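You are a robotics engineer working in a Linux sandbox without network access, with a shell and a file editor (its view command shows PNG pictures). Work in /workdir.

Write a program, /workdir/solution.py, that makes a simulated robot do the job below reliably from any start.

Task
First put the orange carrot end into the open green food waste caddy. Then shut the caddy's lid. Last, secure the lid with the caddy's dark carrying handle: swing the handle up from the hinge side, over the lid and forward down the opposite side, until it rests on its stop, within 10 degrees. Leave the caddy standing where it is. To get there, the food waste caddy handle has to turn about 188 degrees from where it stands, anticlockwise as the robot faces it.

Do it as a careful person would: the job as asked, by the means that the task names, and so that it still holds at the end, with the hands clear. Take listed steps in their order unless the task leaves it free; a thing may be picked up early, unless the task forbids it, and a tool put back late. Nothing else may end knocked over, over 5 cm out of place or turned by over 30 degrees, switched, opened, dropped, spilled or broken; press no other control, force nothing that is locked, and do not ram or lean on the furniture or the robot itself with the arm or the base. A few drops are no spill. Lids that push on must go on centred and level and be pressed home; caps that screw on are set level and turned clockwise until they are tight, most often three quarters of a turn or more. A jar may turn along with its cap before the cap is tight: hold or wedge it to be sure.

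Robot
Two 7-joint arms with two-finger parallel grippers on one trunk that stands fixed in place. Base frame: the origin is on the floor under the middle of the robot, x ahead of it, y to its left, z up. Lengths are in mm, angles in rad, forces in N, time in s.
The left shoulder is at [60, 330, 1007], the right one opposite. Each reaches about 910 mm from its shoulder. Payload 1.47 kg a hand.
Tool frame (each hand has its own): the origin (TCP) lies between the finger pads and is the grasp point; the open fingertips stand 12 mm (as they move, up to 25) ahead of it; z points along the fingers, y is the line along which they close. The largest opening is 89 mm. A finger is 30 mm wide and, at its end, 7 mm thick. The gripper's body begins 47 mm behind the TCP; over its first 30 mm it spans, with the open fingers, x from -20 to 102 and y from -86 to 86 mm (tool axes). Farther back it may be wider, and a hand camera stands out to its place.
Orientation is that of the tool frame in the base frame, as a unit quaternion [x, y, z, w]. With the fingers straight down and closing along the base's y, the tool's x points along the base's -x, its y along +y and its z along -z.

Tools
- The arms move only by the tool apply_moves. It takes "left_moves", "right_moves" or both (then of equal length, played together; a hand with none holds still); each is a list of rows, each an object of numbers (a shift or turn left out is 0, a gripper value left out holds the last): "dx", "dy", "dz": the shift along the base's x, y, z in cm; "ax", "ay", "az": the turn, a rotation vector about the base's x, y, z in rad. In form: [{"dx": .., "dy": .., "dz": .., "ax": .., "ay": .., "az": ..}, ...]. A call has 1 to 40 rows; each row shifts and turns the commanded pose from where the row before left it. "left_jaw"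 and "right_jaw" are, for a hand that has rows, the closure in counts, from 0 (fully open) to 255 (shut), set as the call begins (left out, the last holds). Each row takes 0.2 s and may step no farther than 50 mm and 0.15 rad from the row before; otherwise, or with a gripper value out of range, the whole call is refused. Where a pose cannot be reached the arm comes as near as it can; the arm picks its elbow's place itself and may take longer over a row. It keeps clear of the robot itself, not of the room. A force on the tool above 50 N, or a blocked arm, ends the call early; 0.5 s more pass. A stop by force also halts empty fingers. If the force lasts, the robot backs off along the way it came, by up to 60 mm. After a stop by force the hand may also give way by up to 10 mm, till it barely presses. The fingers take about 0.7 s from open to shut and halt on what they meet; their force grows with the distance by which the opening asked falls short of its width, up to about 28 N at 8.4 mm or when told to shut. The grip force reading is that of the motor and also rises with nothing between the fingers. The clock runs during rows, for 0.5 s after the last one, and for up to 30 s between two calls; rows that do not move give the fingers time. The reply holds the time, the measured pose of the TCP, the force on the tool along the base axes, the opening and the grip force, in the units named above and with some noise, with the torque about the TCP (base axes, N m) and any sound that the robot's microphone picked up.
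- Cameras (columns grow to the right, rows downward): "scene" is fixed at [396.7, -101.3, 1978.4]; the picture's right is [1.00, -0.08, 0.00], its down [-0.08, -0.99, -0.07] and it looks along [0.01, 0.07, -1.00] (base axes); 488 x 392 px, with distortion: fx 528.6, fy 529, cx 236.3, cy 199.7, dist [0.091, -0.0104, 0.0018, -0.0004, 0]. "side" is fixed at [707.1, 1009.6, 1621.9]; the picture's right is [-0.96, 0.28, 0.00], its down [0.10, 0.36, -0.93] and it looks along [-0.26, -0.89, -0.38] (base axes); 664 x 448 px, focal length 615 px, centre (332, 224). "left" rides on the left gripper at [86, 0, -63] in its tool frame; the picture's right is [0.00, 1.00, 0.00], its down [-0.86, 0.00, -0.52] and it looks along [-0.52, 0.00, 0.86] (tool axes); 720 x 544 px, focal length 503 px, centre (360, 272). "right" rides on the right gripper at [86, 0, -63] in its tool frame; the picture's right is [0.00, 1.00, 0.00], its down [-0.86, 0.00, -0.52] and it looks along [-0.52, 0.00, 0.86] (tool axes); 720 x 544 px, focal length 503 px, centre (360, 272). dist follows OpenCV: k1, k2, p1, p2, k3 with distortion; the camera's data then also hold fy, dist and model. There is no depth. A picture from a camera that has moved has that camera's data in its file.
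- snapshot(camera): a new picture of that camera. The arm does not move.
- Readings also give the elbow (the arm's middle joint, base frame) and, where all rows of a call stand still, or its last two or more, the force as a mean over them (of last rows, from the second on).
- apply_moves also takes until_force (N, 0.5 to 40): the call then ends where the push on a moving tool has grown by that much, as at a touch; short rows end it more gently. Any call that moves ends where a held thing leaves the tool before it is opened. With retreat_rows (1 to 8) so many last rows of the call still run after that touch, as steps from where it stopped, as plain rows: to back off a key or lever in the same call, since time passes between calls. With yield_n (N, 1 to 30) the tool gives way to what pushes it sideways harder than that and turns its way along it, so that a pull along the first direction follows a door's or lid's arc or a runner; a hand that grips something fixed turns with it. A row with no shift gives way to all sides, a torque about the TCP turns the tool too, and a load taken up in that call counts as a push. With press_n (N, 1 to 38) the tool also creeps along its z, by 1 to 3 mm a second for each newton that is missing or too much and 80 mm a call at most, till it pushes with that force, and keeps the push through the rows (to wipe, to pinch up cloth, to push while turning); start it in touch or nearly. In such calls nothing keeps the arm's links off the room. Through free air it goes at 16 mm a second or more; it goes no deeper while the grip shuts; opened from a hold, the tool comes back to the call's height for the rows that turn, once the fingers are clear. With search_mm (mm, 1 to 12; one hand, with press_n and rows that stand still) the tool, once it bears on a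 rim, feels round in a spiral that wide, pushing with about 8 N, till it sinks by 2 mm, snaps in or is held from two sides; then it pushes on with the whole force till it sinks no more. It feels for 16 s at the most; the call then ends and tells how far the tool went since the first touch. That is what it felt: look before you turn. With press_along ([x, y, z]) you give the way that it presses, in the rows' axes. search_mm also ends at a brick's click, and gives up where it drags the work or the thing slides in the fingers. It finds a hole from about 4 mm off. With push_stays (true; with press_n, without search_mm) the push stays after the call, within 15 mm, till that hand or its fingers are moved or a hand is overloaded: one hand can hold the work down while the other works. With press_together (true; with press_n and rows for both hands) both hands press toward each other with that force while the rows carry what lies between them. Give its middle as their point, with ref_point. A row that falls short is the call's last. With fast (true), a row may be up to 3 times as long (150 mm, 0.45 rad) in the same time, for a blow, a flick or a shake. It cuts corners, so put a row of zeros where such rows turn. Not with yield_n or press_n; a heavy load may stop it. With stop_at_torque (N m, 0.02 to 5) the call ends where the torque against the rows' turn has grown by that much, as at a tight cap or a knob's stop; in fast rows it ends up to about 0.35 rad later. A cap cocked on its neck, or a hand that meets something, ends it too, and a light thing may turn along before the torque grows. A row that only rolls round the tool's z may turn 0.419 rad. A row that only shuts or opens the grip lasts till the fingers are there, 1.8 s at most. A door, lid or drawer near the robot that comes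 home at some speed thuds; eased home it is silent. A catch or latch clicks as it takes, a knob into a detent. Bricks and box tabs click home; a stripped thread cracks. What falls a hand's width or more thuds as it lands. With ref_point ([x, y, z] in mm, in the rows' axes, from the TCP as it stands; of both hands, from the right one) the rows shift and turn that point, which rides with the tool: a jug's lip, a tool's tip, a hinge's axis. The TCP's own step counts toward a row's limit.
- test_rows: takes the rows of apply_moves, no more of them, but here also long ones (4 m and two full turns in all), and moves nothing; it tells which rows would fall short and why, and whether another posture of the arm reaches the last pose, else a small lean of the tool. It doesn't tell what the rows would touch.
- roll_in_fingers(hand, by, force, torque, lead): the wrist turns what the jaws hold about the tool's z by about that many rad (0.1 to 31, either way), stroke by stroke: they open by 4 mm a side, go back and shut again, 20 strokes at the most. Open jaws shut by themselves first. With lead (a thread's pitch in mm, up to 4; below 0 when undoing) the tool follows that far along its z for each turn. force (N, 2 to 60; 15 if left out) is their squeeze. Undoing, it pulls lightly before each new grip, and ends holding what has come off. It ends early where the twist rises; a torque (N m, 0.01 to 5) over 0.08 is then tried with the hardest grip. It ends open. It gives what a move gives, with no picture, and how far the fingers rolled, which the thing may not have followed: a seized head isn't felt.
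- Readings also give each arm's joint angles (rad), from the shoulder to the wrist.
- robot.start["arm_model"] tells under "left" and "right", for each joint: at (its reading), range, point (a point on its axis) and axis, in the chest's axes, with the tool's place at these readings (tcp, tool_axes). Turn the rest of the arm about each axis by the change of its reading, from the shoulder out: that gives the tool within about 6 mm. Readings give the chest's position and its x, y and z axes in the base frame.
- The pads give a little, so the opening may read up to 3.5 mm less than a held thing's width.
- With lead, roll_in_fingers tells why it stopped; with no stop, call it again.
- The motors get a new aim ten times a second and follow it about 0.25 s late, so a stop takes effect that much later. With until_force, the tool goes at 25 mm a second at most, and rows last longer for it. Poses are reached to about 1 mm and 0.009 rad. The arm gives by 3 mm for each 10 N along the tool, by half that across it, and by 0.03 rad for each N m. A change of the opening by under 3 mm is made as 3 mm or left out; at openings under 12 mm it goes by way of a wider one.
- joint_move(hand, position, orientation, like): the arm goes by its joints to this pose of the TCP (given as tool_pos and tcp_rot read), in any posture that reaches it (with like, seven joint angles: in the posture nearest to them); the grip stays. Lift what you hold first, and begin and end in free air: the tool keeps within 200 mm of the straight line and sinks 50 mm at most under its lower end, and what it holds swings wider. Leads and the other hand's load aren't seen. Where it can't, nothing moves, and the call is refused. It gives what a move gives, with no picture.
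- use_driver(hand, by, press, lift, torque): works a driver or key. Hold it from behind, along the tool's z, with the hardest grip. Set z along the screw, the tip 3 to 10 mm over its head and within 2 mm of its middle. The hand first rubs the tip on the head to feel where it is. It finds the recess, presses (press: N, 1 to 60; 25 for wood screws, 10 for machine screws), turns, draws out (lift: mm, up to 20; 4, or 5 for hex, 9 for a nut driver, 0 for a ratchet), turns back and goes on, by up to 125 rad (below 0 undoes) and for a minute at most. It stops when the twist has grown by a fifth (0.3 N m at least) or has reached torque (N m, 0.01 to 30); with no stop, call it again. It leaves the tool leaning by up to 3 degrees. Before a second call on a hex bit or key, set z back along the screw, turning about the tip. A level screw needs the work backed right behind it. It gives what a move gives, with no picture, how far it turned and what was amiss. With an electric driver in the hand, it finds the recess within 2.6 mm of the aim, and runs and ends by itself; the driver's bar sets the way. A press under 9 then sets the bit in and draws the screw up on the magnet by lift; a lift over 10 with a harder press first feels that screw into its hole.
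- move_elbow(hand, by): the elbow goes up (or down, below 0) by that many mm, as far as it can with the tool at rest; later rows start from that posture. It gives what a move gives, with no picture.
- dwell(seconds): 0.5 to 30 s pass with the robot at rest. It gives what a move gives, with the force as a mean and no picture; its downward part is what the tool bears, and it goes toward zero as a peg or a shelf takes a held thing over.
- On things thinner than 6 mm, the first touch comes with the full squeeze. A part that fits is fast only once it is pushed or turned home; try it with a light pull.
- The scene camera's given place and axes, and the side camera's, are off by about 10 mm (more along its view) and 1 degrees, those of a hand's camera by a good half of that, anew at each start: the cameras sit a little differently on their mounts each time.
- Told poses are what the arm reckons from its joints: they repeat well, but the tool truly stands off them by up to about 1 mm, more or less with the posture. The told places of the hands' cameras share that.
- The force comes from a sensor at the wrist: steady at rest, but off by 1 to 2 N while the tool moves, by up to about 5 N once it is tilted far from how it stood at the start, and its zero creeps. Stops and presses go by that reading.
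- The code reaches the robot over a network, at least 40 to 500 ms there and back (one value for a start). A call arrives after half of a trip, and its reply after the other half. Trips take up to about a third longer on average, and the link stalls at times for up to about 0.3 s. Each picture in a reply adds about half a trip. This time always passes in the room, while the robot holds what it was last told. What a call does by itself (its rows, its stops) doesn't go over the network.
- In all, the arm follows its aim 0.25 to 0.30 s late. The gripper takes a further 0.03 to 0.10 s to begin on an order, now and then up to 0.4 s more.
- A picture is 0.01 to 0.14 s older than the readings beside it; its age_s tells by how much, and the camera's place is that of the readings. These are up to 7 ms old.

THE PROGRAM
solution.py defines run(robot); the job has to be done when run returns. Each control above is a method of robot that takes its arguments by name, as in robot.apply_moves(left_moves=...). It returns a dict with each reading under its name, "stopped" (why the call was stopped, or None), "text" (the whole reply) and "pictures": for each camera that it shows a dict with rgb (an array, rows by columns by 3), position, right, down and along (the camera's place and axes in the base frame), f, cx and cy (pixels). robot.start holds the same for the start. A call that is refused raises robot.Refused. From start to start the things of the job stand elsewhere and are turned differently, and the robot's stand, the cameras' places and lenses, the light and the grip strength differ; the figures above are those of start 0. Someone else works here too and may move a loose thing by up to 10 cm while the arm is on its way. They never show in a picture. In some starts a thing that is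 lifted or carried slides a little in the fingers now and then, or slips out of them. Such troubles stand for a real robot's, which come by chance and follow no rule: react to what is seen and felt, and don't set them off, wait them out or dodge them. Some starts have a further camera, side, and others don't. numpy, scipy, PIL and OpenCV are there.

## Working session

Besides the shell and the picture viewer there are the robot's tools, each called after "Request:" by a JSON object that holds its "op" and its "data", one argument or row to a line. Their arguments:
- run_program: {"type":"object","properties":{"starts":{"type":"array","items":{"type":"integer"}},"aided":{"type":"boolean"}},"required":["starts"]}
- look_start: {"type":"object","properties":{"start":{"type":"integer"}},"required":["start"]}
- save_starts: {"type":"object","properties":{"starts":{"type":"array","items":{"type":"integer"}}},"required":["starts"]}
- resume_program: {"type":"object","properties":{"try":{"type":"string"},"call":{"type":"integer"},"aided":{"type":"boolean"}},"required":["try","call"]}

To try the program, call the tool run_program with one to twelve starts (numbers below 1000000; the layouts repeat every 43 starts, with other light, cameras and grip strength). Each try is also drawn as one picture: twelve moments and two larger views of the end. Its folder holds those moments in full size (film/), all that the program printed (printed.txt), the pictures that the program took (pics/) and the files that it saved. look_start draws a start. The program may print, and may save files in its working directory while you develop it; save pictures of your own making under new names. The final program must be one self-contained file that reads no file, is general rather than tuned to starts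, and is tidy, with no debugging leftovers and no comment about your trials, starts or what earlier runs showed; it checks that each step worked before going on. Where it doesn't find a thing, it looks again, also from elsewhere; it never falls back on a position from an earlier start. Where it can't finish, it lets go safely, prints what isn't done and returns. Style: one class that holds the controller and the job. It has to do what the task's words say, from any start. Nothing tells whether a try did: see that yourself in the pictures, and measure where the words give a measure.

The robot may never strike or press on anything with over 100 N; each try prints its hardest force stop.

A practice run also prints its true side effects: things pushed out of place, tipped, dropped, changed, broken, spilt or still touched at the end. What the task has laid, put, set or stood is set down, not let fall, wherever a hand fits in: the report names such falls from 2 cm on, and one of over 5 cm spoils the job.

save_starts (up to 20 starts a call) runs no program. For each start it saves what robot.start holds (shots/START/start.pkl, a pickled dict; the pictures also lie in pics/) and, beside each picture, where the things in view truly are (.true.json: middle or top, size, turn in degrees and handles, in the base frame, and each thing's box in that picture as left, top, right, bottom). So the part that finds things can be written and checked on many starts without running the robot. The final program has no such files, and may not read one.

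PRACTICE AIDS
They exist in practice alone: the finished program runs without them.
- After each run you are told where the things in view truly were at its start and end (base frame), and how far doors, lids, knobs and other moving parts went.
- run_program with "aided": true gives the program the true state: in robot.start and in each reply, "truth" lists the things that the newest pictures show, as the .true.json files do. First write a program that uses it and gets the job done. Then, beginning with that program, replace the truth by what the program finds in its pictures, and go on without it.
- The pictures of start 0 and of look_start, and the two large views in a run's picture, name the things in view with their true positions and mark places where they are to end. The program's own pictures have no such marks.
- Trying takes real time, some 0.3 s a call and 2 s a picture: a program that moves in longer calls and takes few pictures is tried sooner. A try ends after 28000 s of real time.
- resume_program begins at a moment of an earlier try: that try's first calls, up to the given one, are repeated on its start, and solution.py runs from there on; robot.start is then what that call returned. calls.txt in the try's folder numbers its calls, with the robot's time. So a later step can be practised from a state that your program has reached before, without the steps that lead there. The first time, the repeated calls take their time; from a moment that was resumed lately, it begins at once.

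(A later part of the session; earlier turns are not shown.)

```bash
cd /workdir; cat src/a_head.py src/b_init.py src/c_plan.py
```

```text
"""Put the carrot end into the food waste caddy, shut the lid and swing the handle over it.

Lengths are in mm, angles in rad, forces in N. The caddy's frame has its origin on the counter
under the caddy's middle, x toward the side opposite the hinge, y along the hinge and z up.
"""
from types import SimpleNamespace as Record

import cv2
import numpy as np
from scipy.spatial.transform import Rotation

HANDS, OTHER = ("left", "right"), {"left": "right", "right": "left"}
AHEAD, ASIDE, UP = np.eye(3)
DEGREE = np.pi / 180

# The caddy. Outlines are rounded rectangles: half depth, half width, corner radius.
BASE, WALL_TOP, RIM = (76.3, 89.3, 33.5), (88.3, 100.7, 33.0), (95.0, 108.0, 41.0)
FLOOR_Z, RIM_UNDER_Z, RIM_Z, WALL_THICKNESS = 4.0, 180.0, 188.0, 3.0
LID_PIVOT, LID = np.array([-95.0, 0.0, 189.0]), (96.0, 107.8, 40.0)
LID_MIDDLE, LID_FACES, TAB = 95.3, (1.3, 11.4), (102.2, 33.0, 3.0)
LID_OPEN = 108 * DEGREE
HANDLE_PIVOT, HANDLE, STRAP = np.array([0.0, 0.0, 160.0]), (127.0, 116.0, 16.0), (3.0, 7.5)
HANDLE_BACK, HANDLE_STOP = 184 * DEGREE, -4 * DEGREE
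CARROT_WIDTH, CARROT_HEIGHT = 33.0, 24.0
WORKTOP_HEIGHT, CROCKERY_HEIGHT, BOTTLE_HEIGHT = 900.0, 110.0, 295.0

# The robot. Capsules are two ends and a radius.
FULL_OPENING, PICK_OPENING, RELEASE_OPENING = 88.8, 70.0, 43.0
CAGE_OPENING, CAGE_REACH, CAGE_SLACK = 44.0, 15.0, 5.5
CAMERA_PLACE = np.array([86.0, 0.0, -63.0])
CAMERA_AXES = np.array([[0.0, 1.0, 0.0], [-0.857, 0.0, -0.515], [-0.515, 0.0, 0.857]])
MAST = [((-85, 0, 740), (-85, 0, 1700), 40), ((-40, -50, 1730), (-40, 50, 1730), 90)]
ROOM_LOW, ROOM_HIGH = np.array([-260.0, -640.0, 0.0]), np.array([1100.0, 640.0, 1720.0])
PARKED = np.array([-0.35, -0.75, 0.0, 1.85, 0.0, 1.9, 0.0])
FINGER_BALLS = 24

# Least share of green and of orange in a pixel's colour.
GREEN, ORANGE = 0.035, 0.13

# The parts that swing, and the bounds of each path's parameters.
LID_SWING = Record(name="lid", pivot=LID_PIVOT, corner=(179.5, 96.0, 6.4), steps=12,
                   thickness=10, last=(6 * DEGREE, 25 * DEGREE), rests=False)
HANDLE_SWING = Record(name="handle", pivot=HANDLE_PIVOT, corner=(122.3, 111.3, 0.0), steps=19,
                      thickness=15, last=(HANDLE_STOP, HANDLE_STOP), rests=True)
ANY_TURN = (-4.0, 4.0)
PICK_BOUNDS = [ANY_TURN, (-1.0, 1.0), (0.2, 0.7)]
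PUT_BOUNDS = [(-50, 50), (-62, 62), (-0.75, 0.75), (-0.75, 0.75), ANY_TURN] + [(-1, 1)] * 10
PRESS_BOUNDS = [ANY_TURN, (-0.65, 0.65), (-30, 30)]
CAGE_SIDEWAYS, CAGE_DIVE = (-0.8, 2.4), (-0.75, 0.75)
# How far before a corner a finger first meets the edge, by its angle to the corner's diagonal.
CORNER_EDGE = np.radians([0, 25, 45, 64, 75, 85, 93]), [3, 4, 7.7, 13.3, 17.5, 22.6, 28]
CAGE_KNOTS = [CAGE_SIDEWAYS, CAGE_DIVE] * 3


def dot(a, b):
    return np.einsum("...i,...i->...", a, b)


def length(v):
    return np.sqrt(dot(v, v))


def unit(v):
    return v / (length(v)[..., None] + 1e-12)


def vectors(*parts):
    return np.stack(np.broadcast_arrays(*parts), -1).astype(float)


def turn(vector):
    """Rotation matrices of rotation vectors."""
    return Rotation.from_rotvec(vector.reshape(-1, 3)).as_matrix().reshape(vector.shape + (3,))


def turn_from_to(a, b):
    """The rotation vectors that take the axes a to the axes b."""
    change = b @ np.swapaxes(a, -1, -2)
    sine = (change[..., [2, 0, 1], [1, 2, 0]] - change[..., [1, 2, 0], [2, 0, 1]]) / 2
    cosine = (np.trace(change, axis1=-2, axis2=-1) - 1) / 2
    return unit(sine) * np.arctan2(length(sine), cosine)[..., None]


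def tool_axes(z, y):
    """Tool axes, as columns, with the fingers along z and closing as nearly as can be along y."""
    z, y = np.broadcast_arrays(unit(z), y)
    y = unit(y - z * dot(y, z)[..., None])
    return np.stack([np.cross(y, z), y, z], -1)


def leaning(heading, lean_x, lean_y):
    """Axes of a downward tool that closes across the heading, its tips leant toward x and y."""
    upright = tool_axes(-UP, vectors(-np.sin(heading), np.cos(heading), 0))
    return turn(vectors(lean_y, -lean_x, 0)) @ upright


def placed(point, axes, on_tool):
    """Where the TCP is when a point of the tool lies at the given point."""
    return point - (axes @ on_tool[..., None])[..., 0]


def blend(knots, t):
    """The parabola through three knots (axis 1) at t from 0 to 1."""
    weights = np.stack([(1 - t) * (1 - 2 * t), 4 * t * (1 - t), t * (2 * t - 1)], 1)
    return np.einsum("tk,nk...->nt...", weights, knots)


def swung(angle):
    """Radial and tangential direction of a part raised by this angle about the caddy's y."""
    return vectors(np.cos(angle), 0, np.sin(angle)), vectors(-np.sin(angle), 0, np.cos(angle))


def outside_box(u, v):
    """Signed distance from a box, given the signed distances from its two pairs of faces."""
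    return np.hypot(np.maximum(u, 0), np.maximum(v, 0)) + np.minimum(np.maximum(u, v), 0)


def outside_outline(x, y, outline):
    depth, width, corner = outline
    return outside_box(np.abs(x) - depth + corner, np.abs(y) - width + corner) - corner


def outside_capsule(points, a, b, radius):
    along = b - a
    share = np.clip(dot(points - a, along) / (dot(along, along) + 1e-9), 0, 1)
    return length(points - a - share[..., None] * along) - radius


def fingertip(opening):
    """How far the fingertips stand ahead of the TCP."""
    return np.interp(opening, [0, 33, 55, 70, FULL_OPENING], [25, 24.5, 21.5, 18, 12])


def gripper_balls(opening):
    """Balls that fill the gripper, the fingers first: tool x, y, z, radius and wanted gap."""
    half, tip = opening / 2, fingertip(opening)
    knuckle_y = np.interp(opening, [0, 33, FULL_OPENING], [53, 69, 88])
    knuckle_z = np.interp(opening, [0, 33, FULL_OPENING], [-42, -50, -70])
    finger = [(x, half + 3.5, tip - back, 3.5, 4) for x in (-12.5, 0, 12.5) for back in (2.5, 9)]
    finger += [(x, half + 6.5, tip - back, 6.5, 4) for x in (-9.5, 9.5) for back in (18, 30, 42)]
    links = [(0, half + 12, tip - 54, 15, 6), (0, (half + knuckle_y) / 2 - 2, knuckle_z + 8, 15, 6),
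             (0, knuckle_y - 13, knuckle_z, 16, 6), (0, knuckle_y / 2 + 14, -80, 18, 6),
             (0, 24, -74, 28, 6), (0, 18, -105, 34, 6), (0, 10, -135, 38, 6), (0, 38, -168, 17, 6)]
    mounts = [(-51, 10, z, 10, 6) for z in (-91, -114)]
    mounts += [(x, 5, z, 10, 6) for x, z in ((83, -75), (104, -86), (92, -94))]
    balls = [(x, side * y, z, radius, gap) for group in (finger, links + mounts)
             for side in (-1, 1) for x, y, z, radius, gap in group]
    balls += [(x, 0, z, 8, 6) for x, z in ((45, -120), (58, -111), (71, -102))]
    balls += [(0, 0, z, 41, 8) for z in (-165, -195, -225, -255)]
    return np.array(balls, float)


def caddy_solids(caddy):
    """Corner points of the caddy's convex parts, from its x, y, z, yaw and lid angle."""
    angle = np.linspace(0, np.pi / 2, 7) + np.pi / 2 * np.arange(4)[:, None]
    corners = np.array([[1, 1, 0], [-1, 1, 0], [-1, -1, 0], [1, -1, 0]])[:, None]

    def ring(outline, z, inset=0):
        depth, width, corner = outline
        centres = corners * [depth - corner, width - corner, 0]
        return (centres + (corner - inset) * vectors(np.cos(angle), np.sin(angle), 0) + z * UP).reshape(-1, 3)

    def slab(outline, low, high):
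        return np.vstack([ring(outline, low, 2), ring(outline, low + 2),
                          ring(outline, high - 2), ring(outline, high, 2)])

    raised, turned = turn(-caddy[4] * ASIDE), turn(caddy[3] * UP)
    lid = [slab(LID, *LID_FACES), np.vstack([ring(TAB, 2), ring(TAB, 8)])]
    parts = [slab(RIM, RIM_UNDER_Z, RIM_Z), np.vstack([ring(BASE, 0), ring(WALL_TOP, RIM_UNDER_Z)])]
    parts += [(part + LID_MIDDLE * AHEAD) @ raised.T + LID_PIVOT for part in lid]
    return [part @ turned.T + caddy[:3] for part in parts]


def sample(image, pixels):
    """Values of a one-channel picture between its pixels; NaN outside it."""
    flat = np.clip(pixels, -9, 9999).astype(np.float32).reshape(len(pixels), -1, 2)
    values = cv2.remap(image, flat, None, cv2.INTER_LINEAR, borderValue=np.nan)
    return values.reshape(pixels.shape[:-1])


class CaddyJob:
    """Sees the caddy and the carrot end, plans the arms' ways and does the job."""

    def __init__(self, robot):
        self.robot, self.state = robot, robot.start
        self.random = np.random.default_rng(0)
        self.arms = {hand: self.read_arm(hand) for hand in HANDS}
        self.fixed_cameras = [name for name in robot.start["pictures"] if name not in HANDS]
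        # One estimate holds the caddy's x, y, z, yaw and lid angle and each camera's mounting error.
        cameras = self.fixed_cameras + list(HANDS)
        self.slots = {name: np.arange(6) + 5 + 6 * index for index, name in enumerate(cameras)}
        mount = np.array([9, 9, 14, 0.012, 0.012, 0.012])
        spread = np.concatenate([[1000, 1000, 25, 10, 10]] + [mount * (0.55 if name in HANDS else 1) for name in cameras])
        self.estimate = np.r_[550, 0, WORKTOP_HEIGHT, 0, LID_OPEN, np.zeros(6 * len(cameras))]
        self.covariance = self.first_covariance = np.diag(spread ** 2)
        self.views, self.surveyed = [], set()
        self.handle, self.carrot, self.work_area, self.grip = HANDLE_BACK, None, None, None

    @property
    def origin(self):
        return self.estimate[:3]

    @property
    def axes(self):
        return turn(self.estimate[3] * UP)

    @property
    def lid(self):
        return np.clip(self.estimate[4], 0, LID_OPEN)

    def read_arm(self, hand):
        model, chest = self.robot.start["arm_model"][hand], np.array(self.robot.start["chest position"])
        limits = np.array(model["range"], float)
        easy = limits.copy()
        easy[3], easy[5] = (0.35, 2.85), (-1.3, 2.55)
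        return Record(at=np.array(model["at"]), range=limits, easy_range=easy,
                      points=chest + model["point"], directions=unit(np.array(model["axis"], float)),
                      tcp=chest + model["tcp"], axes=np.array(model["tool_axes"], float).T)

    def reading(self, hand, name):
        return np.array(self.state[f"{hand}_{name}"], float)

    def posture(self, hand):
        return self.reading(hand, "joint angles")

    def pose(self, hand):
        return self.reading(hand, "tool_pos"), Rotation.from_quat(self.reading(hand, "tcp_rot")).as_matrix()

    # ------------------------------------------------------------------ the arms' geometry

    def forward(self, hand, postures):
        """Tool place and axes, and a point and the axis of each joint, for rows of joint angles."""
        arm, count = self.arms[hand], len(postures)
        axes, shift = np.tile(np.eye(3), (count, 1, 1)), np.zeros((count, 3))
        points, directions = np.empty((2, count, 7, 3))
        for joint, (point, axis) in enumerate(zip(arm.points, arm.directions)):
            angle = (postures[:, joint] - arm.at[joint])[:, None, None]
            cross = np.cross(np.eye(3), axis)
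            points[:, joint], directions[:, joint] = axes @ point + shift, axes @ axis
            axes = axes @ (np.eye(3) + np.sin(angle) * cross + (1 - np.cos(angle)) * (cross @ cross))
            shift = points[:, joint] - axes @ point
        return axes @ arm.tcp + shift, axes @ arm.axes, points, directions

    def follow(self, hand, postures, place, axes, rounds):
        """Postures reached on the way to these poses by the least turning of the joints."""
        low, high = self.arms[hand].range.T
        for _ in range(rounds):
            at, at_axes, points, directions = self.forward(hand, postures)
            error = np.c_[(place - at) / 300, turn_from_to(at_axes, axes)]
            effect = np.concatenate([np.cross(directions, at[:, None] - points) / 300, directions], 2)
            normal = np.swapaxes(effect, 1, 2) @ effect + 2e-4 * np.eye(6)
            step = (effect @ np.linalg.solve(normal, error[..., None]))[..., 0]
            step /= np.maximum(1, np.abs(step).max(1, keepdims=True) / 0.5)
            postures = np.clip(postures + step, low, high)
        return postures

    @staticmethod
    def arm_balls(hand, points, directions):
        """Centres and radii of balls that fill the arm from the wrist back to the shoulder."""
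        shoulder, upper, elbow, wrist, flange = (points[..., i, :] for i in (1, 2, 3, 5, 6))
        mirror = 1 if hand == "left" else -1
        across, back, out, behind = (mirror * directions[..., i, :] for i in (3, 4, 5, 6))
        corner, knee = flange + 97 * behind, wrist + 260 * back
        balls = [(corner, 48), ((corner + wrist) / 2, 48), (wrist - 15 * out, 48), (wrist + 50 * out, 48)]
        balls += [(wrist + along * back + aside * out, 43) for along, aside in
                  ((55, 70), (100, 45), (140, 5), (175, -5), (215, 0), (275, 0))]
        balls += [(knee + aside * across, 48) for aside in (42, 84)]
        balls += [((knee + elbow) / 2 + 88 * across, 45)]
        balls += [(elbow + aside * across, 52) for aside in (86, 35, -15)]
        balls += [((shoulder + 2 * upper) / 3, 60)]
        return np.stack([centre for centre, _ in balls], -2), np.array([r for _, r in balls], float)

    def robot_capsules(self, hand, other_posture):
        """The mast, both arms' feet and the other arm."""
        tcp, _, points, _ = (value[0] for value in self.forward(OTHER[hand], other_posture[None]))
        capsules = MAST + [(points[1], points[3], 95), (points[3], points[5], 95), (points[6], tcp, 95)]
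        capsules += [(arm.points[1] - 270 * UP, arm.points[1], 80) for arm in self.arms.values()]
        return [(np.array(a, float), np.array(b, float), radius) for a, b, radius in capsules]

    # ------------------------------------------------------------------ planning

    def caddy_gaps(self, centres, lid, handle):
        """Distances of points from the tub, the lid, the handle and the counter."""
        x, y, z = np.moveaxis(((centres - self.origin) @ self.axes).astype(np.float32), -1, 0)
        rise = np.clip(z / RIM_UNDER_Z, 0, 1)
        wall = outside_outline(x, y, [a + (b - a) * rise for a, b in zip(BASE, WALL_TOP)])
        tub = np.minimum(outside_box(np.abs(wall + WALL_THICKNESS / 2) - WALL_THICKNESS / 2, z - RIM_Z),
                         outside_box(np.abs(wall - 2.2) - 5.2, np.abs(z - RIM_Z + 4.5) - 4.5))

        def about(pivot, angle):
            cos, sin = np.float32(np.cos(angle))[..., None], np.float32(np.sin(angle))[..., None]
            u, v = x - float(pivot[0]), z - float(pivot[2])
            return u * cos + v * sin, v * cos - u * sin

        radial, normal = about(LID_PIVOT, lid)
        plate = np.minimum(outside_outline(radial - LID_MIDDLE, y, LID),
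                           outside_outline(radial - LID_MIDDLE, y, TAB))
        lid_gap = outside_box(plate, np.maximum(LID_FACES[0] - normal, normal - LID_FACES[1]))
        radial, normal = about(HANDLE_PIVOT, handle)
        strap = np.maximum(np.abs(outside_outline(radial, y, HANDLE)) - STRAP[0], -8 - radial)
        return dict(tub=tub, lid=lid_gap, handle=outside_box(strap, np.abs(normal) - STRAP[1]),
< truncated lines 302-335 >
...dii) / wanted).min(2)
        if path.grip is not None:
            gaps = self.caddy_gaps((path.place + path.axes @ path.grip.place)[:, :, None], path.lid, path.handle)
            gap = np.minimum.reduce([gaps[part][..., 0] for part in ("tub", "lid", "handle")]) - 21
            crowding = np.maximum(crowding, 1 - gap / (5 + path.caution))

        outer = np.array([(0, 0, 0, 40), (92, 0, -85, 25), (0, 0, -90, 75), (0, 0, -190, 50)], float)
        hand_centres = path.place[:, :, None] + outer[:, :3] @ np.swapaxes(path.axes, -1, -2)
        coarse, coarse_radii = np.concatenate([hand_centres, arm], 2), np.r_[outer[:, 3], arm_radii]
        gap = np.minimum(coarse - ROOM_LOW, ROOM_HIGH - coarse).min(-1)
        for capsule in self.robot_capsules(hand, path.other):
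            gap[..., :-1] = np.minimum(gap[..., :-1], outside_capsule(coarse[:, :, :-1], *capsule))
        own = points[:, :, None]
        gap[..., :8] = np.minimum(gap[..., :8], outside_capsule(coarse[:, :, :8], own[..., 1, :], own[..., 2, :], 60))
        gap[..., :3] = np.minimum(gap[..., :3], outside_capsule(coarse[:, :, :3], arm[:, :, 5:6], arm[:, :, 9:10], 45))
        crowding = np.maximum(crowding, 1 - (gap - coarse_radii).min(2) / 25)

        trespass = self.trespass(centres[:, :, FINGER_BALLS:], radii[FINGER_BALLS:]).max(2)
        if path.avoid is not None:
            gap = length(coarse - path.avoid) - coarse_radii - 21
            crowding = np.maximum(crowding, 1 - gap.min(2) / 15)
        return crowding, trespass

    def path(self, place, axes, opening, **details):
        """Rows of tool poses, one row for each candidate, and what surrounds them on the way."""
        usual = dict(lid=self.lid, handle=self.handle, grip=self.grip, avoid=self.carrot,
                     other=PARKED, touches={}, caution=0, cost=0)
        return Record(place=place, axes=axes, opening=opening, **{**usual, **details})

    def judge(self, hand, path, postures):
        """The cost of each candidate and its fault, which is under 1 if it can be done."""
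        count, steps = postures.shape[:2]
        at, at_axes, points, directions = (
            value.reshape((count, steps) + value.shape[1:])
            for value in self.forward(hand, postures.reshape(-1, 7)))
        miss = length(at - path.place) + 300 * length(turn_from_to(at_axes, path.axes))
        low, high = self.arms[hand].easy_range.T
        strain = 1 - np.minimum(postures - low, high - postures).min(2) / 0.15
        crowding, trespass = self.crowding(hand, path, points, directions)
        fault = np.maximum.reduce([miss / 4, 2 * strain, 2 * crowding]).max(1)
        comfort = (np.maximum(0, crowding + 1.5) ** 2).mean(1) + (np.maximum(0, strain + 1) ** 2).mean(1)
        cost = 12 * np.log1p(np.maximum(0, fault - 0.2)) + 0.3 * np.minimum(comfort, 20)
        return cost + trespass.max(1) / 6 + path.cost, fault

    def rehearse(self, hand, path, postures, rounds=5):
        """The postures, cost and fault of paths that are followed from the given postures."""
        trail = []
        for step in range(path.place.shape[1]):
            postures = self.follow(hand, postures, path.place[:, step], path.axes[:, step],
                                   2 if step else rounds)
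            trail.append(postures)
        trail = np.stack(trail, 1)
        cost, fault = self.judge(hand, path, trail)
        travel = np.abs(np.diff(trail, axis=1)).max(2)
        jerk = travel.max(1, initial=0)
        return trail, cost + 0.1 * travel.sum(1) + 4 * np.maximum(0, jerk - 0.35), np.maximum(fault, jerk / 0.7)

    def evolve(self, population, spread, score, generations):
        """The best member, with its cost and fault, of a population improved by selection."""
        members, cost, fault = score(population, True)
        for progress in np.arange(generations) / generations:
            best = np.argsort(cost)[:int(80 - 65 * progress)]
            parents, a, b = members[self.random.choice(best, (3, 160))]
            leaders = members[self.random.choice(best[:len(best) // 4], 160)]
            size = self.random.uniform(0.1, 1, (160, 1)) * 0.04 ** progress
            changed = self.random.random(parents.shape) < 0.5
            children = parents + changed * size * spread * self.random.normal(size=parents.shape)
            for drift in (a - b, leaders - parents):
                akin = length((drift / (spread + 1e-9))[:, :7]) < 5
                children += (akin * self.random.uniform(0, 0.9, 160))[:, None] * drift
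            members, cost, fault = (np.concatenate([old[best], new]) for old, new in
                                    zip((members, cost, fault), score(children, False)))
        best = np.argmin(cost)
        return members[best], cost[best], fault[best]

    def plan(self, hand, shape, bounds, generations=24):
        """Search the bounded parameters of a path's shape, and the posture to begin it in."""
        low, high = np.array(bounds, float).T
        now = self.posture(hand)

        def score(members, fresh):
            values = np.clip(members[:, 7:], low, high)
            trail, cost, fault = self.rehearse(hand, shape(values), members[:, :7], 18 if fresh else 5)
            return np.c_[trail[:, 0], values], cost + 0.08 * length(trail[:, 0] - now), fault

        seeds = self.random.normal([0.4, 0.1, 0, 1.3, 0, 1.2, 0], [0.7, 0.6, 0.7, 0.3, 1, 0.5, 1.5], (700, 7))
        seeds[:100] = now
        population = np.c_[seeds, self.random.uniform(low, high, (len(seeds), len(low)))]
        best, cost, fault = self.evolve(population, np.r_[np.full(7, 0.4), (high - low) / 5], score, generations)
        return Record(hand=hand, shape=shape, bounds=bounds, posture=best[:7], values=best[7:],
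                      cost=cost, fault=fault)

    def best_plan(self, hands, shape, bounds, tries=3, generations=24):
        """The cheapest of several searches, which end early once a plan is good."""
        plans = []
        for attempt in range(tries):
            plans += [self.plan(hand, shape, bounds, generations) for hand in hands]
            best = min(plans, key=lambda plan: plan.cost)
            if best.fault < 0.6 and best.cost < 2 + 1.5 * attempt:
                break
        return best

    def adapt(self, plan):
        """The planned path, fitted to the arm's true posture and the latest look; None if it fails."""
        low, high = np.array(plan.bounds, float).T
        now, (place, axes) = self.posture(plan.hand), self.pose(plan.hand)

        def score(members, _):
            values = np.clip(members, low, high)
            path = plan.shape(values)
            _, cost, fault = self.rehearse(plan.hand, path, np.tile(now, (len(values), 1)))
            jump = length(path.place[:, 0] - place) + 150 * length(turn_from_to(axes, path.axes[:, 0]))
            return values, cost + (jump / 50) ** 2, np.maximum(fault, jump / 70)

        spread = (high - low) / 40
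        population = plan.values + spread * self.random.normal(size=(160, len(low))) * np.linspace(0, 1, 160)[:, None]
        values, _, fault = self.evolve(population, spread, score, 10)
        path = plan.shape(values[None])
        return Record(hand=plan.hand, place=path.place[0], axes=path.axes[0]) if fault < 1.1 else None

    def plan_way(self, hand, goal):
        """Postures that lead through free air from the arm's present posture to the goal."""
        now, t = self.posture(hand), np.linspace(0, 1, 31)
        low, high = self.arms[hand].easy_range.T
        bends = np.sin(np.pi * np.outer(t, [1, 2, 3]))

        def postures_of(members):
            trail = now + np.outer(t, goal - now) + bends @ members.reshape(-1, 3, 7)
            return np.clip(trail, np.minimum(low + 0.15, np.minimum(now, goal)),
                           np.maximum(high - 0.15, np.maximum(now, goal)))

        def score(members, _):
            trail = postures_of(members)
            place, axes, points, directions = (value.reshape(trail.shape[:2] + value.shape[1:])
                                               for value in self.forward(hand, trail.reshape(-1, 7)))
            path = self.path(place, axes, self.reading(hand, "grip_width"), caution=25,
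                             other=self.posture(OTHER[hand]))
            crowding, trespass = self.crowding(hand, path, points, directions)
            allowed = np.maximum(np.maximum(crowding[:, :1] - 4 * t, crowding[:, -1:] - 4 * (1 - t)), 0)
            fault = ((crowding - allowed) / np.maximum(0.1, 1 - allowed)).max(1) * 2
            way = length(np.diff(trail, axis=1)).sum(1) + length(np.diff(place, axis=1)).sum(1) / 400
            cost = 12 * np.log1p(np.maximum(0, fault)) + 0.3 * way + trespass.sum(1) / 40
            return members, cost, fault

        straight = np.zeros((1, 21))
        if score(straight, True)[1][0] < 0.3 * length(goal - now) + 1:
            return postures_of(straight)[0]
        spread = np.outer([0.5, 0.2, 0.1], [1, 1, 1, 1, 1, 1, 0.5]).ravel()
        population = spread * self.random.normal(size=(300, 21)) * self.random.random((300, 1)) * 1.5
        best, _, fault = self.evolve(population, spread / 2, score, 12)
        return postures_of(best[None])[0] if fault < 1.3 else None

    # ------------------------------------------------------------------ the shapes of the paths

    def view_path(self, values, target, unlike=()):
        """One pose whose camera faces the target, turned well away from the given tool axes."""
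        azimuth, elevation, distance, roll = values.T
        along = -vectors(np.cos(azimuth) * np.cos(elevation), np.sin(azimuth) * np.cos(elevation),
                         np.sin(elevation))
        level = tool_axes(along, vectors(np.cos(azimuth), np.sin(azimuth), -1))
        axes = level @ turn(roll[:, None] * UP) @ CAMERA_AXES
        place = placed(target - distance[:, None] * along, axes, CAMERA_PLACE)
        cost = sum(2 * np.maximum(0, 1.3 - length(turn_from_to(axes, other))) +
                   4 * np.maximum(0, 0.8 - length((axes - other) @ CAMERA_AXES[2])) for other in unlike)
        return self.path(place[:, None], axes[:, None], FULL_OPENING, caution=25, cost=cost)

    def pick_path(self, values):
        """Down onto the carrot end with the fingers level beside it, and up again."""
        heading, pitch, rise = values.T
        axes = leaning(heading, pitch * np.cos(heading), pitch * np.sin(heading))
        tip = fingertip(CARROT_WIDTH)
        place = placed(self.carrot, axes, vectors(9 * np.clip(pitch / 0.7, -1, 1), 0, tip - 9))
        place[:, 2] = self.origin[2] + 3.5 + tip * np.cos(pitch) + 15 * np.abs(np.sin(pitch))
        away = unit(rise[:, None] * UP - (1 - rise[:, None]) * axes[..., 2])
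        distance = np.array([100, 60, 30, 0, 0, 30, 60, 100.0])
        return self.path(place[:, None] + distance[:, None] * away[:, None], axes[:, None].repeat(8, 1),
                         [PICK_OPENING] * 4 + [CARROT_WIDTH] * 4, touches={"counter": slice(None)},
                         avoid=None, cost=1.5 * pitch ** 2)

    def put_path(self, values):
        """The held carrot end from above the rim down to the caddy's floor, or as near as can be."""
        t, lift = np.linspace(0, 1, 12), values[:, 0]
        bends = values[:, 6:].reshape(-1, 2, 5) ** 3 * [90, 90, 0.7, 0.7, 0.6]
        course = values[:, None, 1:6] + blend(np.pad(bends, ((0, 0), (0, 1), (0, 0))), t)
        x, y, lean_x, lean_y, heading = np.moveaxis(course, -1, 0)
        axes = leaning(heading, lean_x, lean_y)
        grip = self.grip or Record(place=16 * UP, upright=-UP)
        upward = axes[:, -1, 2]
        tilt = np.abs(upward @ grip.upright)
        carrot = (CARROT_HEIGHT * tilt + CARROT_WIDTH * np.sqrt(np.maximum(0, 1 - tilt ** 2))) / 2
        corners = vectors([[-15], [15]], [-25, 25], fingertip(CARROT_WIDTH)).reshape(4, 3) - grip.place
        lowest = (FLOOR_Z + 3 + lift + np.maximum(carrot, -(upward @ corners.T).min(1)))[:, None]
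        above = (RIM_Z + 65 - lowest) * (1 - t)
        centre = vectors(x - 0.7 * above * values[:, 3:4], y - 0.7 * above * values[:, 4:5], lowest + above)
        return self.path(self.origin + placed(centre, axes, grip.place) @ self.axes.T, self.axes @ axes,
                         RELEASE_OPENING, touches={"counter": slice(None)}, grip=grip, avoid=None,
                         cost=lift / 25 + 6 * np.clip(lift / 8 - 1, 0, 1))

    def cage_path(self, values, part):
        """Open fingers astride a corner of the lid or the handle lead it round its pivot.

        Both fingertips reach past the edge, so the part follows whether it sticks or falls.
        """
        side, flip = np.where(values[:, :2] < 0, -1.0, 1.0).T[:, :, None, None]
        last = values[:, 2:3]
        t = np.r_[0, 0, 0, 0, np.linspace(0, 1, part.steps), 1, 1, 1, 1]
        angle = getattr(self, part.name) * (1 - t) + last * t
        radial, tangent = swung(angle)
        sideways, dive = np.moveaxis(blend(values[:, 3:].reshape(-1, 3, 2), t), -1, 0)[..., None]
        sideways, dive = np.clip(sideways, *CAGE_SIDEWAYS), np.clip(dive, *CAGE_DIVE)
        inward = -np.cos(sideways) * radial - np.sin(sideways) * side * ASIDE
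        axes = tool_axes(np.cos(dive) * inward + np.sin(dive) * tangent, flip * tangent)
        corner = part.pivot + part.corner[0] * radial + part.corner[1] * side * ASIDE + part.corner[2] * tangent
        edge = np.interp(np.abs(sideways - np.pi / 4), *CORNER_EDGE)
        slant = CAGE_REACH * np.tan(dive)
        play = CAGE_OPENING * np.cos(dive) - np.abs(slant) - part.thickness
        tips = corner + (CAGE_REACH - edge + CAGE_OPENING / 2 * np.abs(np.sin(dive))) * inward
        tips += (slant / 2 - np.maximum(0, play / 2 - CAGE_SLACK)) * tangent
        back = np.r_[75, 45, 20, np.zeros(part.steps + 2), 20, 45, 75]
        place = placed(tips, axes, vectors(0, 0, fingertip(CAGE_OPENING) + back))
        touching = slice(4, -4 if part.rests else None)
        return self.path(self.origin + place @ self.axes.T, self.axes @ axes, CAGE_OPENING,
                         touches={part.name: touching}, **{part.name: angle},
                         cost=4 * (last[:, 0] - part.last[0]) + (dive[..., 0] ** 4).max(1))

    def press_path(self, values):
        """Shut fingertips down onto the lid near its catch, inside the caddy's footprint."""
        heading, pitch, aside = values.T
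        axes = leaning(heading, pitch * np.cos(heading), pitch * np.sin(heading))
        spot = self.origin + vectors(60, aside, LID_PIVOT[2] + LID_FACES[1]) @ self.axes.T
        place = placed(spot, axes, vectors(15 * np.clip(pitch / 0.05, -1, 1), 0, fingertip(0)))
        raised = 2 * LID_MIDDLE * np.sin(self.lid)
        return self.path(place[:, None] + np.outer([raised + 65, raised + 35, 0], UP), axes[:, None].repeat(3, 1),
                         0, touches={"lid": [2]}, lid=self.lid * np.array([1, 1, 0]),
                         cost=2 * pitch ** 2 + (aside / 60) ** 2)
```

```bash
cd /workdir; cat src/d_job.py; cat dev.py; cat sol_dev.py; cat rep.py
```

```text
    # ------------------------------------------------------------------ moving

    def set_opening(self, hand, opening):
        jaw = round(255 * (1 - opening / FULL_OPENING))
        self.state = self.robot.apply_moves(**{f"{hand}_moves": [{"dx": 0.0}] * 5, f"{hand}_jaw": jaw})

    def holds_carrot(self, hand):
        return 0.5 * CARROT_HEIGHT < self.reading(hand, "grip_width") < 1.35 * CARROT_WIDTH

    def move(self, hand, places, axes, pace=12, guard=12):
        """Lead the tool through poses; True if it arrives without meeting anything."""
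        rows, (place, facing) = [], self.pose(hand)
        for next_place, next_facing in zip(places, axes):
            shift, twist = next_place - place, turn_from_to(facing, next_facing)
            count = int(max(length(shift) / pace, length(twist) / 0.1)) + 1
            row = dict(zip(("dx", "dy", "dz", "ax", "ay", "az"), (np.r_[shift / 10, twist] / count).tolist()))
            rows, place, facing = rows + [row] * count, next_place, next_facing
        for first in range(0, len(rows), 40):
            self.state = self.robot.apply_moves(**{f"{hand}_moves": rows[first:first + 40]}, until_force=guard)
            if self.state["stopped"]:
                return False
        return length(self.pose(hand)[0] - place) < 6

    def trace(self, path, steps, **how):
        return self.move(path.hand, path.place[steps], path.axes[steps], **how)

    def back_out(self, path, before=None):
        """Go back to a path's beginning along the part of it that has been done."""
        reached = np.argmin(length(path.place[:before] - self.pose(path.hand)[0]))
        self.trace(path, slice(max(reached - 1, 0), None, -1), guard=25)

    def travel(self, hand, goal):
        """Take the arm to a posture by short moves of its joints; False if it does not get there."""
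        for _ in range(4):
            way = self.plan_way(hand, goal)
            if way is not None and self.hop_along(hand, way):
                return True
            if self.grip and not self.holds_carrot(hand):
                break
        return False

    def hop_along(self, hand, way):
        weights, done = np.array([1, 1, 1, 1, 0.7, 0.7, 0.5]), 0
        while done < len(way) - 1:
            for end in range(len(way) - 1, done, -1):
                bow = way[done:end + 1] - np.linspace(way[done], way[end], end + 1 - done)
                if np.abs((way[end] - way[done]) * weights).max() < 0.55 and np.abs(bow * weights).max() < 0.03:
                    break
            place, axes, _, _ = self.forward(hand, way[end][None])
            try:
                self.state = self.robot.joint_move(
                    hand=hand, position=place[0].tolist(), like=way[end].tolist(),
                    orientation=Rotation.from_matrix(axes[0]).as_quat().tolist())
            except self.robot.Refused:
                return False
            if self.state["stopped"] or np.abs(self.posture(hand) - way[end]).max() > 0.35:
                return False
            done = end
        return True

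    def park(self, hand):
        if np.abs(self.posture(hand) - PARKED).max() > 0.35 and not self.travel(hand, PARKED):
            raise RuntimeError(f"the {hand} arm finds no way to its parking place")

    def look(self, hand=None, lid=None):
        """Take pictures with the fixed cameras and one hand's, and update the caddy from them."""
        self.state = self.robot.dwell(seconds=0.5)
        names = self.fixed_cameras + ([hand] if hand else [])
        self.views = [self.view(name, self.robot.snapshot(camera=name)["pictures"][name]) for name in names]
        return self.find_caddy(lid)

    def look_from(self, hand, target, elevation, distance, unlike=(), azimuth=ANY_TURN):
        """Carry a hand's camera to where it faces the target, and look."""
        plan = self.best_plan([hand], lambda values: self.view_path(values, target, unlike),
                              [azimuth, elevation, distance, ANY_TURN], tries=1)
        if plan.fault > 1:
            return False
        self.park(OTHER[hand])
        return self.travel(hand, plan.posture) and self.look(hand)

    def survey(self, hand):
        """View the caddy from several sides until its place and this camera's mount are well known."""
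        if hand in self.surveyed:
            return
        used = []
        for _ in range(6):
            if self.look_from(hand, self.origin + 170 * UP, (0.5, 1.45), (400, 520), used):
                used.append(self.pose(hand)[1])
            if len(used) >= 3 and np.diag(self.covariance)[:3].max() < 1.3 ** 2:
                break
        if len(used) < 2:
            raise RuntimeError("the caddy cannot be seen well enough from the hand")
        self.surveyed.add(hand)

    def line_up(self, plan, opening=None, check=lambda: True):
        """Go to a plan's first pose and look again; the path as it then should be, or None."""
        if plan.fault > 1.1:
            return None
        self.park(OTHER[plan.hand])
        if opening is not None:
            self.set_opening(plan.hand, opening)
        if not self.travel(plan.hand, plan.posture):
            return None
        return self.adapt(plan) if self.look(plan.hand) and check() else None

    # ------------------------------------------------------------------ the job

    def begin(self):
        """Find the caddy, in the first pictures or else from other places, and clear the arms."""
        self.views = [self.view(name, picture) for name, picture in self.robot.start["pictures"].items()]
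        found = self.find_caddy()
        for hand in HANDS:
            self.park(hand)
        found = found or self.look()
        for hand, aside in (("left", 0), ("right", -250), ("left", 250)):
            found = found or self.look_from(hand, self.origin + aside * ASIDE + 150 * UP, (0.7, 1.1), (600, 750))
        if not found:
            raise RuntimeError("the caddy is not to be seen")

    def seek_carrot(self):
        """Look for the carrot end from place after place; False if it turns out to be in the caddy."""
        ring = [self.origin + 270 * vectors(np.cos(angle), np.sin(angle), 0)
                for angle in np.radians([90, 40, 140, -90, -150, -30])]
        spots = ring + [self.origin] if self.carrot is None else [self.origin, self.carrot] + ring
        spots[:0] = [blob.place for blob in self.counter_blobs(self.views) if blob.whole][:2]
        earlier = []
        while not self.carrot_in_caddy():
            if self.spot_carrot(earlier):
                return True
            if not spots:
                raise RuntimeError("the carrot end is not to be seen")
            spot, earlier = spots.pop(0), earlier + self.views
            steep = length(spot - self.origin) < 100
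            self.look_from("left" if spot[1] > -150 else "right", spot, (1.2 if steep else 0.8, 1.55), (420, 560))
        return False

    def plan_put(self, hands):
        """The way into the caddy that gets lowest: to its floor wherever the arm can."""
        for lift, tries in (((0, 0), 10), ((0, 45), 4), ((45, 200), 2)):
            plan = self.best_plan(hands, self.put_path, [lift] + PUT_BOUNDS, tries, 60)
            if plan.fault < 0.9:
                break
        plan.bounds = [(0, 200)] + PUT_BOUNDS
        return plan

    def pick_carrot(self, hand):
        path = self.line_up(self.best_plan([hand], self.pick_path, PICK_BOUNDS), PICK_OPENING, self.spot_carrot)
        if path is None:
            return False
        if self.trace(path, slice(0, 4), guard=8):
            self.set_opening(hand, 0)
            place, axes = self.pose(hand)
            if self.holds_carrot(hand) and self.trace(path, slice(4, None)) and self.holds_carrot(hand):
                self.grip = Record(place=(self.carrot - place) @ axes, upright=UP @ axes, hand=hand, source=self.carrot)
                return True
        self.set_opening(hand, PICK_OPENING)
        self.back_out(path, 4)
        return False

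    def put_carrot(self, plan):
        """Lower the held carrot end into the caddy and let go of it there."""
        hand = plan.hand
        for attempt in range(3):
            path = self.line_up(self.plan_put([hand]) if attempt else plan)
            if path is not None and self.holds_carrot(hand):
                self.trace(path, slice(None), guard=8)
                if length(self.pose(hand)[0] - path.place[-1]) < 20 and self.holds_carrot(hand):
                    self.set_opening(hand, self.reading(hand, "grip_width") + RELEASE_OPENING - CARROT_WIDTH)
                    self.grip = None
                self.back_out(path)
            if self.grip is None or not self.holds_carrot(hand):
                self.grip = None
                return
        raise RuntimeError("the hand finds no way into the caddy")

    def bin_carrot(self):
        for _ in range(7):
            if not self.seek_carrot():
                self.carrot = None
                return
            costs = {hand: self.plan(hand, self.pick_path, PICK_BOUNDS).cost for hand in HANDS}
            put = self.plan_put([hand for hand in HANDS if costs[hand] < min(costs.values()) + 3])
            self.survey(put.hand)
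            if self.pick_carrot(put.hand):
                self.put_carrot(put)
            self.look(put.hand)
        raise RuntimeError("the carrot end does not come to lie in the caddy")

    def swing(self, part):
        """Lead the lid or the handle round its pivot; the hand that did it, or None."""
        plan = self.best_plan(HANDS, lambda values: self.cage_path(values, part),
                              [(-1, 1), (-1, 1), part.last] + CAGE_KNOTS, 4, 36)
        path = self.line_up(plan, CAGE_OPENING)
        if path is None:
            return None
        if not self.trace(path, slice(None), pace=10):
            self.back_out(path)
        return path.hand

    def press_lid(self):
        """Press on the lid, harder by degrees, until its catch takes; True if it does."""
        path = self.line_up(self.best_plan(HANDS, self.press_path, PRESS_BOUNDS), 0)
        if path is None:
            return False
        clicked = False
        if self.move(path.hand, [path.place[0], path.place[-1] + 15 * UP], path.axes[:2], guard=8):
            for force in (10, 16, 22, 28, 33, 38):
                self.state = self.robot.apply_moves(**{f"{path.hand}_moves": [{"dx": 0.0}] * 8},
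                                                    press_n=force, press_along=[0, 0, -1])
                clicked = "click" in self.state["text"]
                if clicked or self.state["stopped"]:
                    break
        self.trace(path, [0], guard=25)
        return self.look(path.hand, lid=0) and self.lid < (2 if clicked else 1) * DEGREE

    def shut_lid(self):
        for _ in range(6):
            if self.lid > 30 * DEGREE:
                hand = self.swing(LID_SWING)
                self.look(hand, lid=2 * DEGREE if hand else None)
            elif self.press_lid():
                return
        raise RuntimeError("the lid does not latch")

    def see_handle(self, hand):
        """Measure the handle's angle, from more places if need be."""
        used = []
        self.look(hand)
        for _ in range(4):
            angle = self.measure_handle()
            if angle is not None:
                self.handle = np.clip(angle, HANDLE_STOP, HANDLE_BACK)
                return
            self.look_from(hand, self.origin + 150 * UP, (0.5, 1.0), (300, 450), used)
            used.append(self.pose(hand)[1])
        raise RuntimeError("the handle is not to be seen")

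    def swing_handle(self):
        for _ in range(5):
            hand = self.swing(HANDLE_SWING)
            if hand:
                self.see_handle(hand)
            if self.handle < HANDLE_STOP + 6 * DEGREE:
                return
        raise RuntimeError("the handle does not reach its stop")

    def withdraw(self):
        """Set back what is still held and take both hands clear."""
        if self.grip:
            hand, self.carrot = self.grip.hand, self.grip.source
            path = self.line_up(self.best_plan([hand], self.pick_path, PICK_BOUNDS))
            if path is not None:
                self.trace(path, slice(0, 4), guard=6)
                self.set_opening(hand, PICK_OPENING)
                self.grip = None
                self.back_out(path, 4)
        for hand in HANDS:
            self.park(hand)

    def run(self):
        steps = [("find the caddy", self.begin), ("put the carrot end into the caddy", self.bin_carrot),
                 ("shut the lid", self.shut_lid), ("swing the handle onto its stop", self.swing_handle)]
        try:
            while steps:
                steps[0][1]()
                print("Done:", steps.pop(0)[0])
        except (RuntimeError, self.robot.Refused) as trouble:
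            print(f"Stopped, as {trouble}. Not done:", "; ".join(name for name, _ in steps))
        try:
            self.withdraw()
        except (RuntimeError, self.robot.Refused) as trouble:
            print(f"The hands are not parked, as {trouble}.")


def run(robot):
    CaddyJob(robot).run()
import sys,time,pickle,os
sys.path.insert(0,'/workdir')
import numpy as np, job
from job import *
np.set_printoptions(precision=2,suppress=True,linewidth=220)
def tr(rep,n):
    T=rep.get('truth');T=T['things'] if isinstance(T,dict) else T
    return next((t for t in T or [] if t['name']==n),None)
class Dev(CaddyJob):
    pass
def wrap(name,show):
    f=getattr(CaddyJob,name)
    def g(self,*a,**k):
        t=time.process_time();r=f(self,*a,**k)
        try:m=show(self,r,*a,**k)
        except Exception as e:m=repr(e)
        if m is not None:print(f"[{self.state['clock']:6.1f}] {name} {m} ({time.process_time()-t:.1f}s)",flush=True)
        return r
    setattr(Dev,name,g)
def seen(s,r,*a,**k):
    m=f"{a} {r} o {s.origin} yaw {np.degrees(s.estimate[3]):.1f} lid {np.degrees(s.estimate[4]):.1f} sd {np.sqrt(np.diag(s.covariance)[:3])}"
    c=tr(s.state,'food waste caddy')
    if c:m+=f" | T {c['centre']} yaw {c['yaw']} lid {(tr(s.state,'food waste caddy lid') or {}).get('now')} h {(tr(s.state,'food waste caddy handle') or {}).get('now')}"
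    return m
wrap('look',seen)
wrap('best_plan',lambda s,r,hands,shape,*a,**k:f"{shape.__name__} {r.hand} cost {r.cost:.1f} fault {r.fault:.2f} v {r.values[:6]} q {r.posture}")
wrap('adapt',lambda s,r,p:'ok' if r else 'FAILED')
wrap('hop_along',lambda s,r,h,w:f"{h} {r} dq {np.abs(s.posture(h)-w[-1]).max():.2f} "+('' if r else f"STOP {s.state['stopped']}"))
wrap('plan_way',lambda s,r,h,g:'NO WAY' if r is None else None)
wrap('move',lambda s,r,h,p,*a,**k:f"{h} {r} miss {s.pose(h)[0]-p[-1]} F {s.reading(h,'ft_force')} w {s.reading(h,'grip_width')} stop {s.state['stopped']} {[l for l in s.state['text'].splitlines() if 'heard' in l]}")
wrap('spot_carrot',lambda s,r,*a:f"{r} {s.carrot} | T {(tr(s.state,'carrot end') or {}).get('centre')}")
wrap('measure_handle',lambda s,r:f"{r and np.degrees(r)}")
wrap('carrot_in_caddy',lambda s,r:r or None)
wrap('press_lid',lambda s,r:r)
def bottles(j,hand,Q,w):
    p,R,P,A=j.forward(hand,Q);g=gripper_balls(w);arm,r=j.arm_balls(hand,P,A)
    C=np.concatenate([p[:,None]+g[:,:3]@np.swapaxes(R,1,2),arm],1);r=np.r_[g[:,3],r];best=999
    for t in j.robot.bottles.values():
        x,y,z=np.moveaxis((C-t['centre'])@turn(np.radians(t['yaw'])*UP),-1,0)
        best=min(best,(outside_box(outside_outline(x,y,(56,30,25)),z-135)-r).min())
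    return best
def move(self,hand,places,axes,**k):
    q=self.posture(hand)[None];Q=[]
    for p,R in zip(places,axes):q=self.follow(hand,q,p[None],R[None],6);Q.append(q[0])
    r=Dev._move(self,hand,places,axes,**k);b=bottles(self,hand,np.array(Q),self.reading(hand,'grip_width'));dq=np.abs(self.posture(hand)-Q[-1]).max()
    if b<70:print('   BOTTLE move',round(b))
    if r and dq>.15:print('   POSTURE off',self.posture(hand)-Q[-1])
    return r
Dev._move=Dev.move;Dev.move=move
class Spy:
    def __init__(s,r):s.r=r;s.start=r.start;s.Refused=r.Refused;s.log=[];s.last=r.start;s.job=None;s.bottles={};s.note(r.start)
    def note(s,r):s.bottles.update({n:tr(r,n) for n in('spray bottle','limescale spray') if tr(r,n)})
    def __getattr__(s,n):
        f=getattr(s.r,n)
        def g(**k):
            try:r=f(**k)
            except s.Refused as e:print('   REFUSED',n,e);raise
            j=s.job;s.log.append((n,k,{a:b for a,b in r.items() if a!='pictures'},j.estimate.copy(),j.handle))
            s.note(r)
            if n=='snapshot':return r
            h=[l for l in r['text'].splitlines() if 'heard' in l]
            if h or 'press_n' in k:print('   ',len(s.log),n,k.get('press_n',''),h,*([r[x+'_tool_pos'][2] for x in HANDS if x+'_moves' in k]+[r[x+'_ft_force'] for x in HANDS if x+'_moves' in k]))
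            for nm in('food waste caddy','carrot end'):
                a,b=tr(s.last,nm),tr(r,nm)
                if a and b and (length(np.array(a['centre'])-b['centre'])>1.5 or nm[0]=='f' and abs(a['yaw']-b['yaw'])>1.5) and (nm[0]=='f' or not j.grip and min(r[x+'_finger_force'] for x in HANDS)>=0 and not any(25<r[x+'_grip_width']<45 for x in HANDS)):print('   MOVED',len(s.log),n,nm,a['centre'],a['yaw'],'->',b['centre'],b['yaw'])
            if n=='joint_move':
                hd=k['hand'];Q=np.linspace(s.last[hd+'_joint angles'],r[hd+'_joint angles'],8);p,R,P,A=(v[None] for v in j.forward(hd,Q))
                c=j.crowding(hd,j.path(p,R,r[hd+'_grip_width'],other=np.array(r[OTHER[hd]+'_joint angles'])),P,A)[0][0];dq=np.abs(Q[-1]-k['like']).max()
                if c.max()>0 or dq>.12:print('   HOP',len(s.log),'crowd',c,'dq',round(dq,2))
                b=bottles(j,hd,Q,r[hd+'_grip_width'])
                if b<70:print('   BOTTLE hop',len(s.log),round(b))
            s.last=r
            return r
        return g
def run(robot):
    import contextlib
    s=Spy(robot);s.job=Dev(s)
    try:
        with open('dev.txt','w') as f,contextlib.redirect_stdout(f):s.job.run()
    finally:pickle.dump(({k:v for k,v in robot.start.items() if k!='pictures'},s.log),open('log.pkl','wb'))
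import sys
sys.path.insert(0,'/workdir')
from dev import run
import sys,glob,re
for a in sys.argv[1:]:
  for d in sorted(glob.glob(f'runs/{a}*')):
    L=open(d+('/dev.txt' if glob.glob(d+'/dev.txt') else '/printed.txt')).read().splitlines();print('==',d,len(L))
    for l in L:
        m=re.search(r'o \[(.*?)\] yaw (\S+) lid (\S+).*\| T \[(.*?)\] yaw (\S+) lid (\S+) h (\S+)',l)
        if m:
            o=[float(x) for x in m[1].split()];t=[float(x) for x in m[4].split(',')]
            e=max(abs(o[0]-t[0]),abs(o[1]-t[1]),abs(o[2]-900));y=abs((float(m[2])+90-float(m[5])+180)%360-180)
            dl=abs(float(m[3])-float(m[6])) if m[6]!='None' else 0
            if ' True ' in l and (e<2.5 and y<1.5 and dl<1.5 or float(re.search(r'sd \[\s*(\S+)',l)[1])>1.5):continue
        elif re.search(r'hop_along \w+ True|adapt ok|Done:|press_lid True|carrot_in_caddy',l):continue
        elif 'best_plan' in l:
            c=re.search(r'best_plan (\S+) (\w+) cost (\S+) fault (\S+)',l)
            if float(c[3])<2:continue
        elif re.search(r'move \w+ True.*stop None \[\]',l):continue
        elif re.search(r'apply_moves \d+ \[\]',l):continue
        elif 'HOP' in l and max(map(float,re.search(r'\[(.*)\]',l)[1].split()))<0.3 and float(l.split()[-1])<0.25:continue
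        print(l[:210])
```

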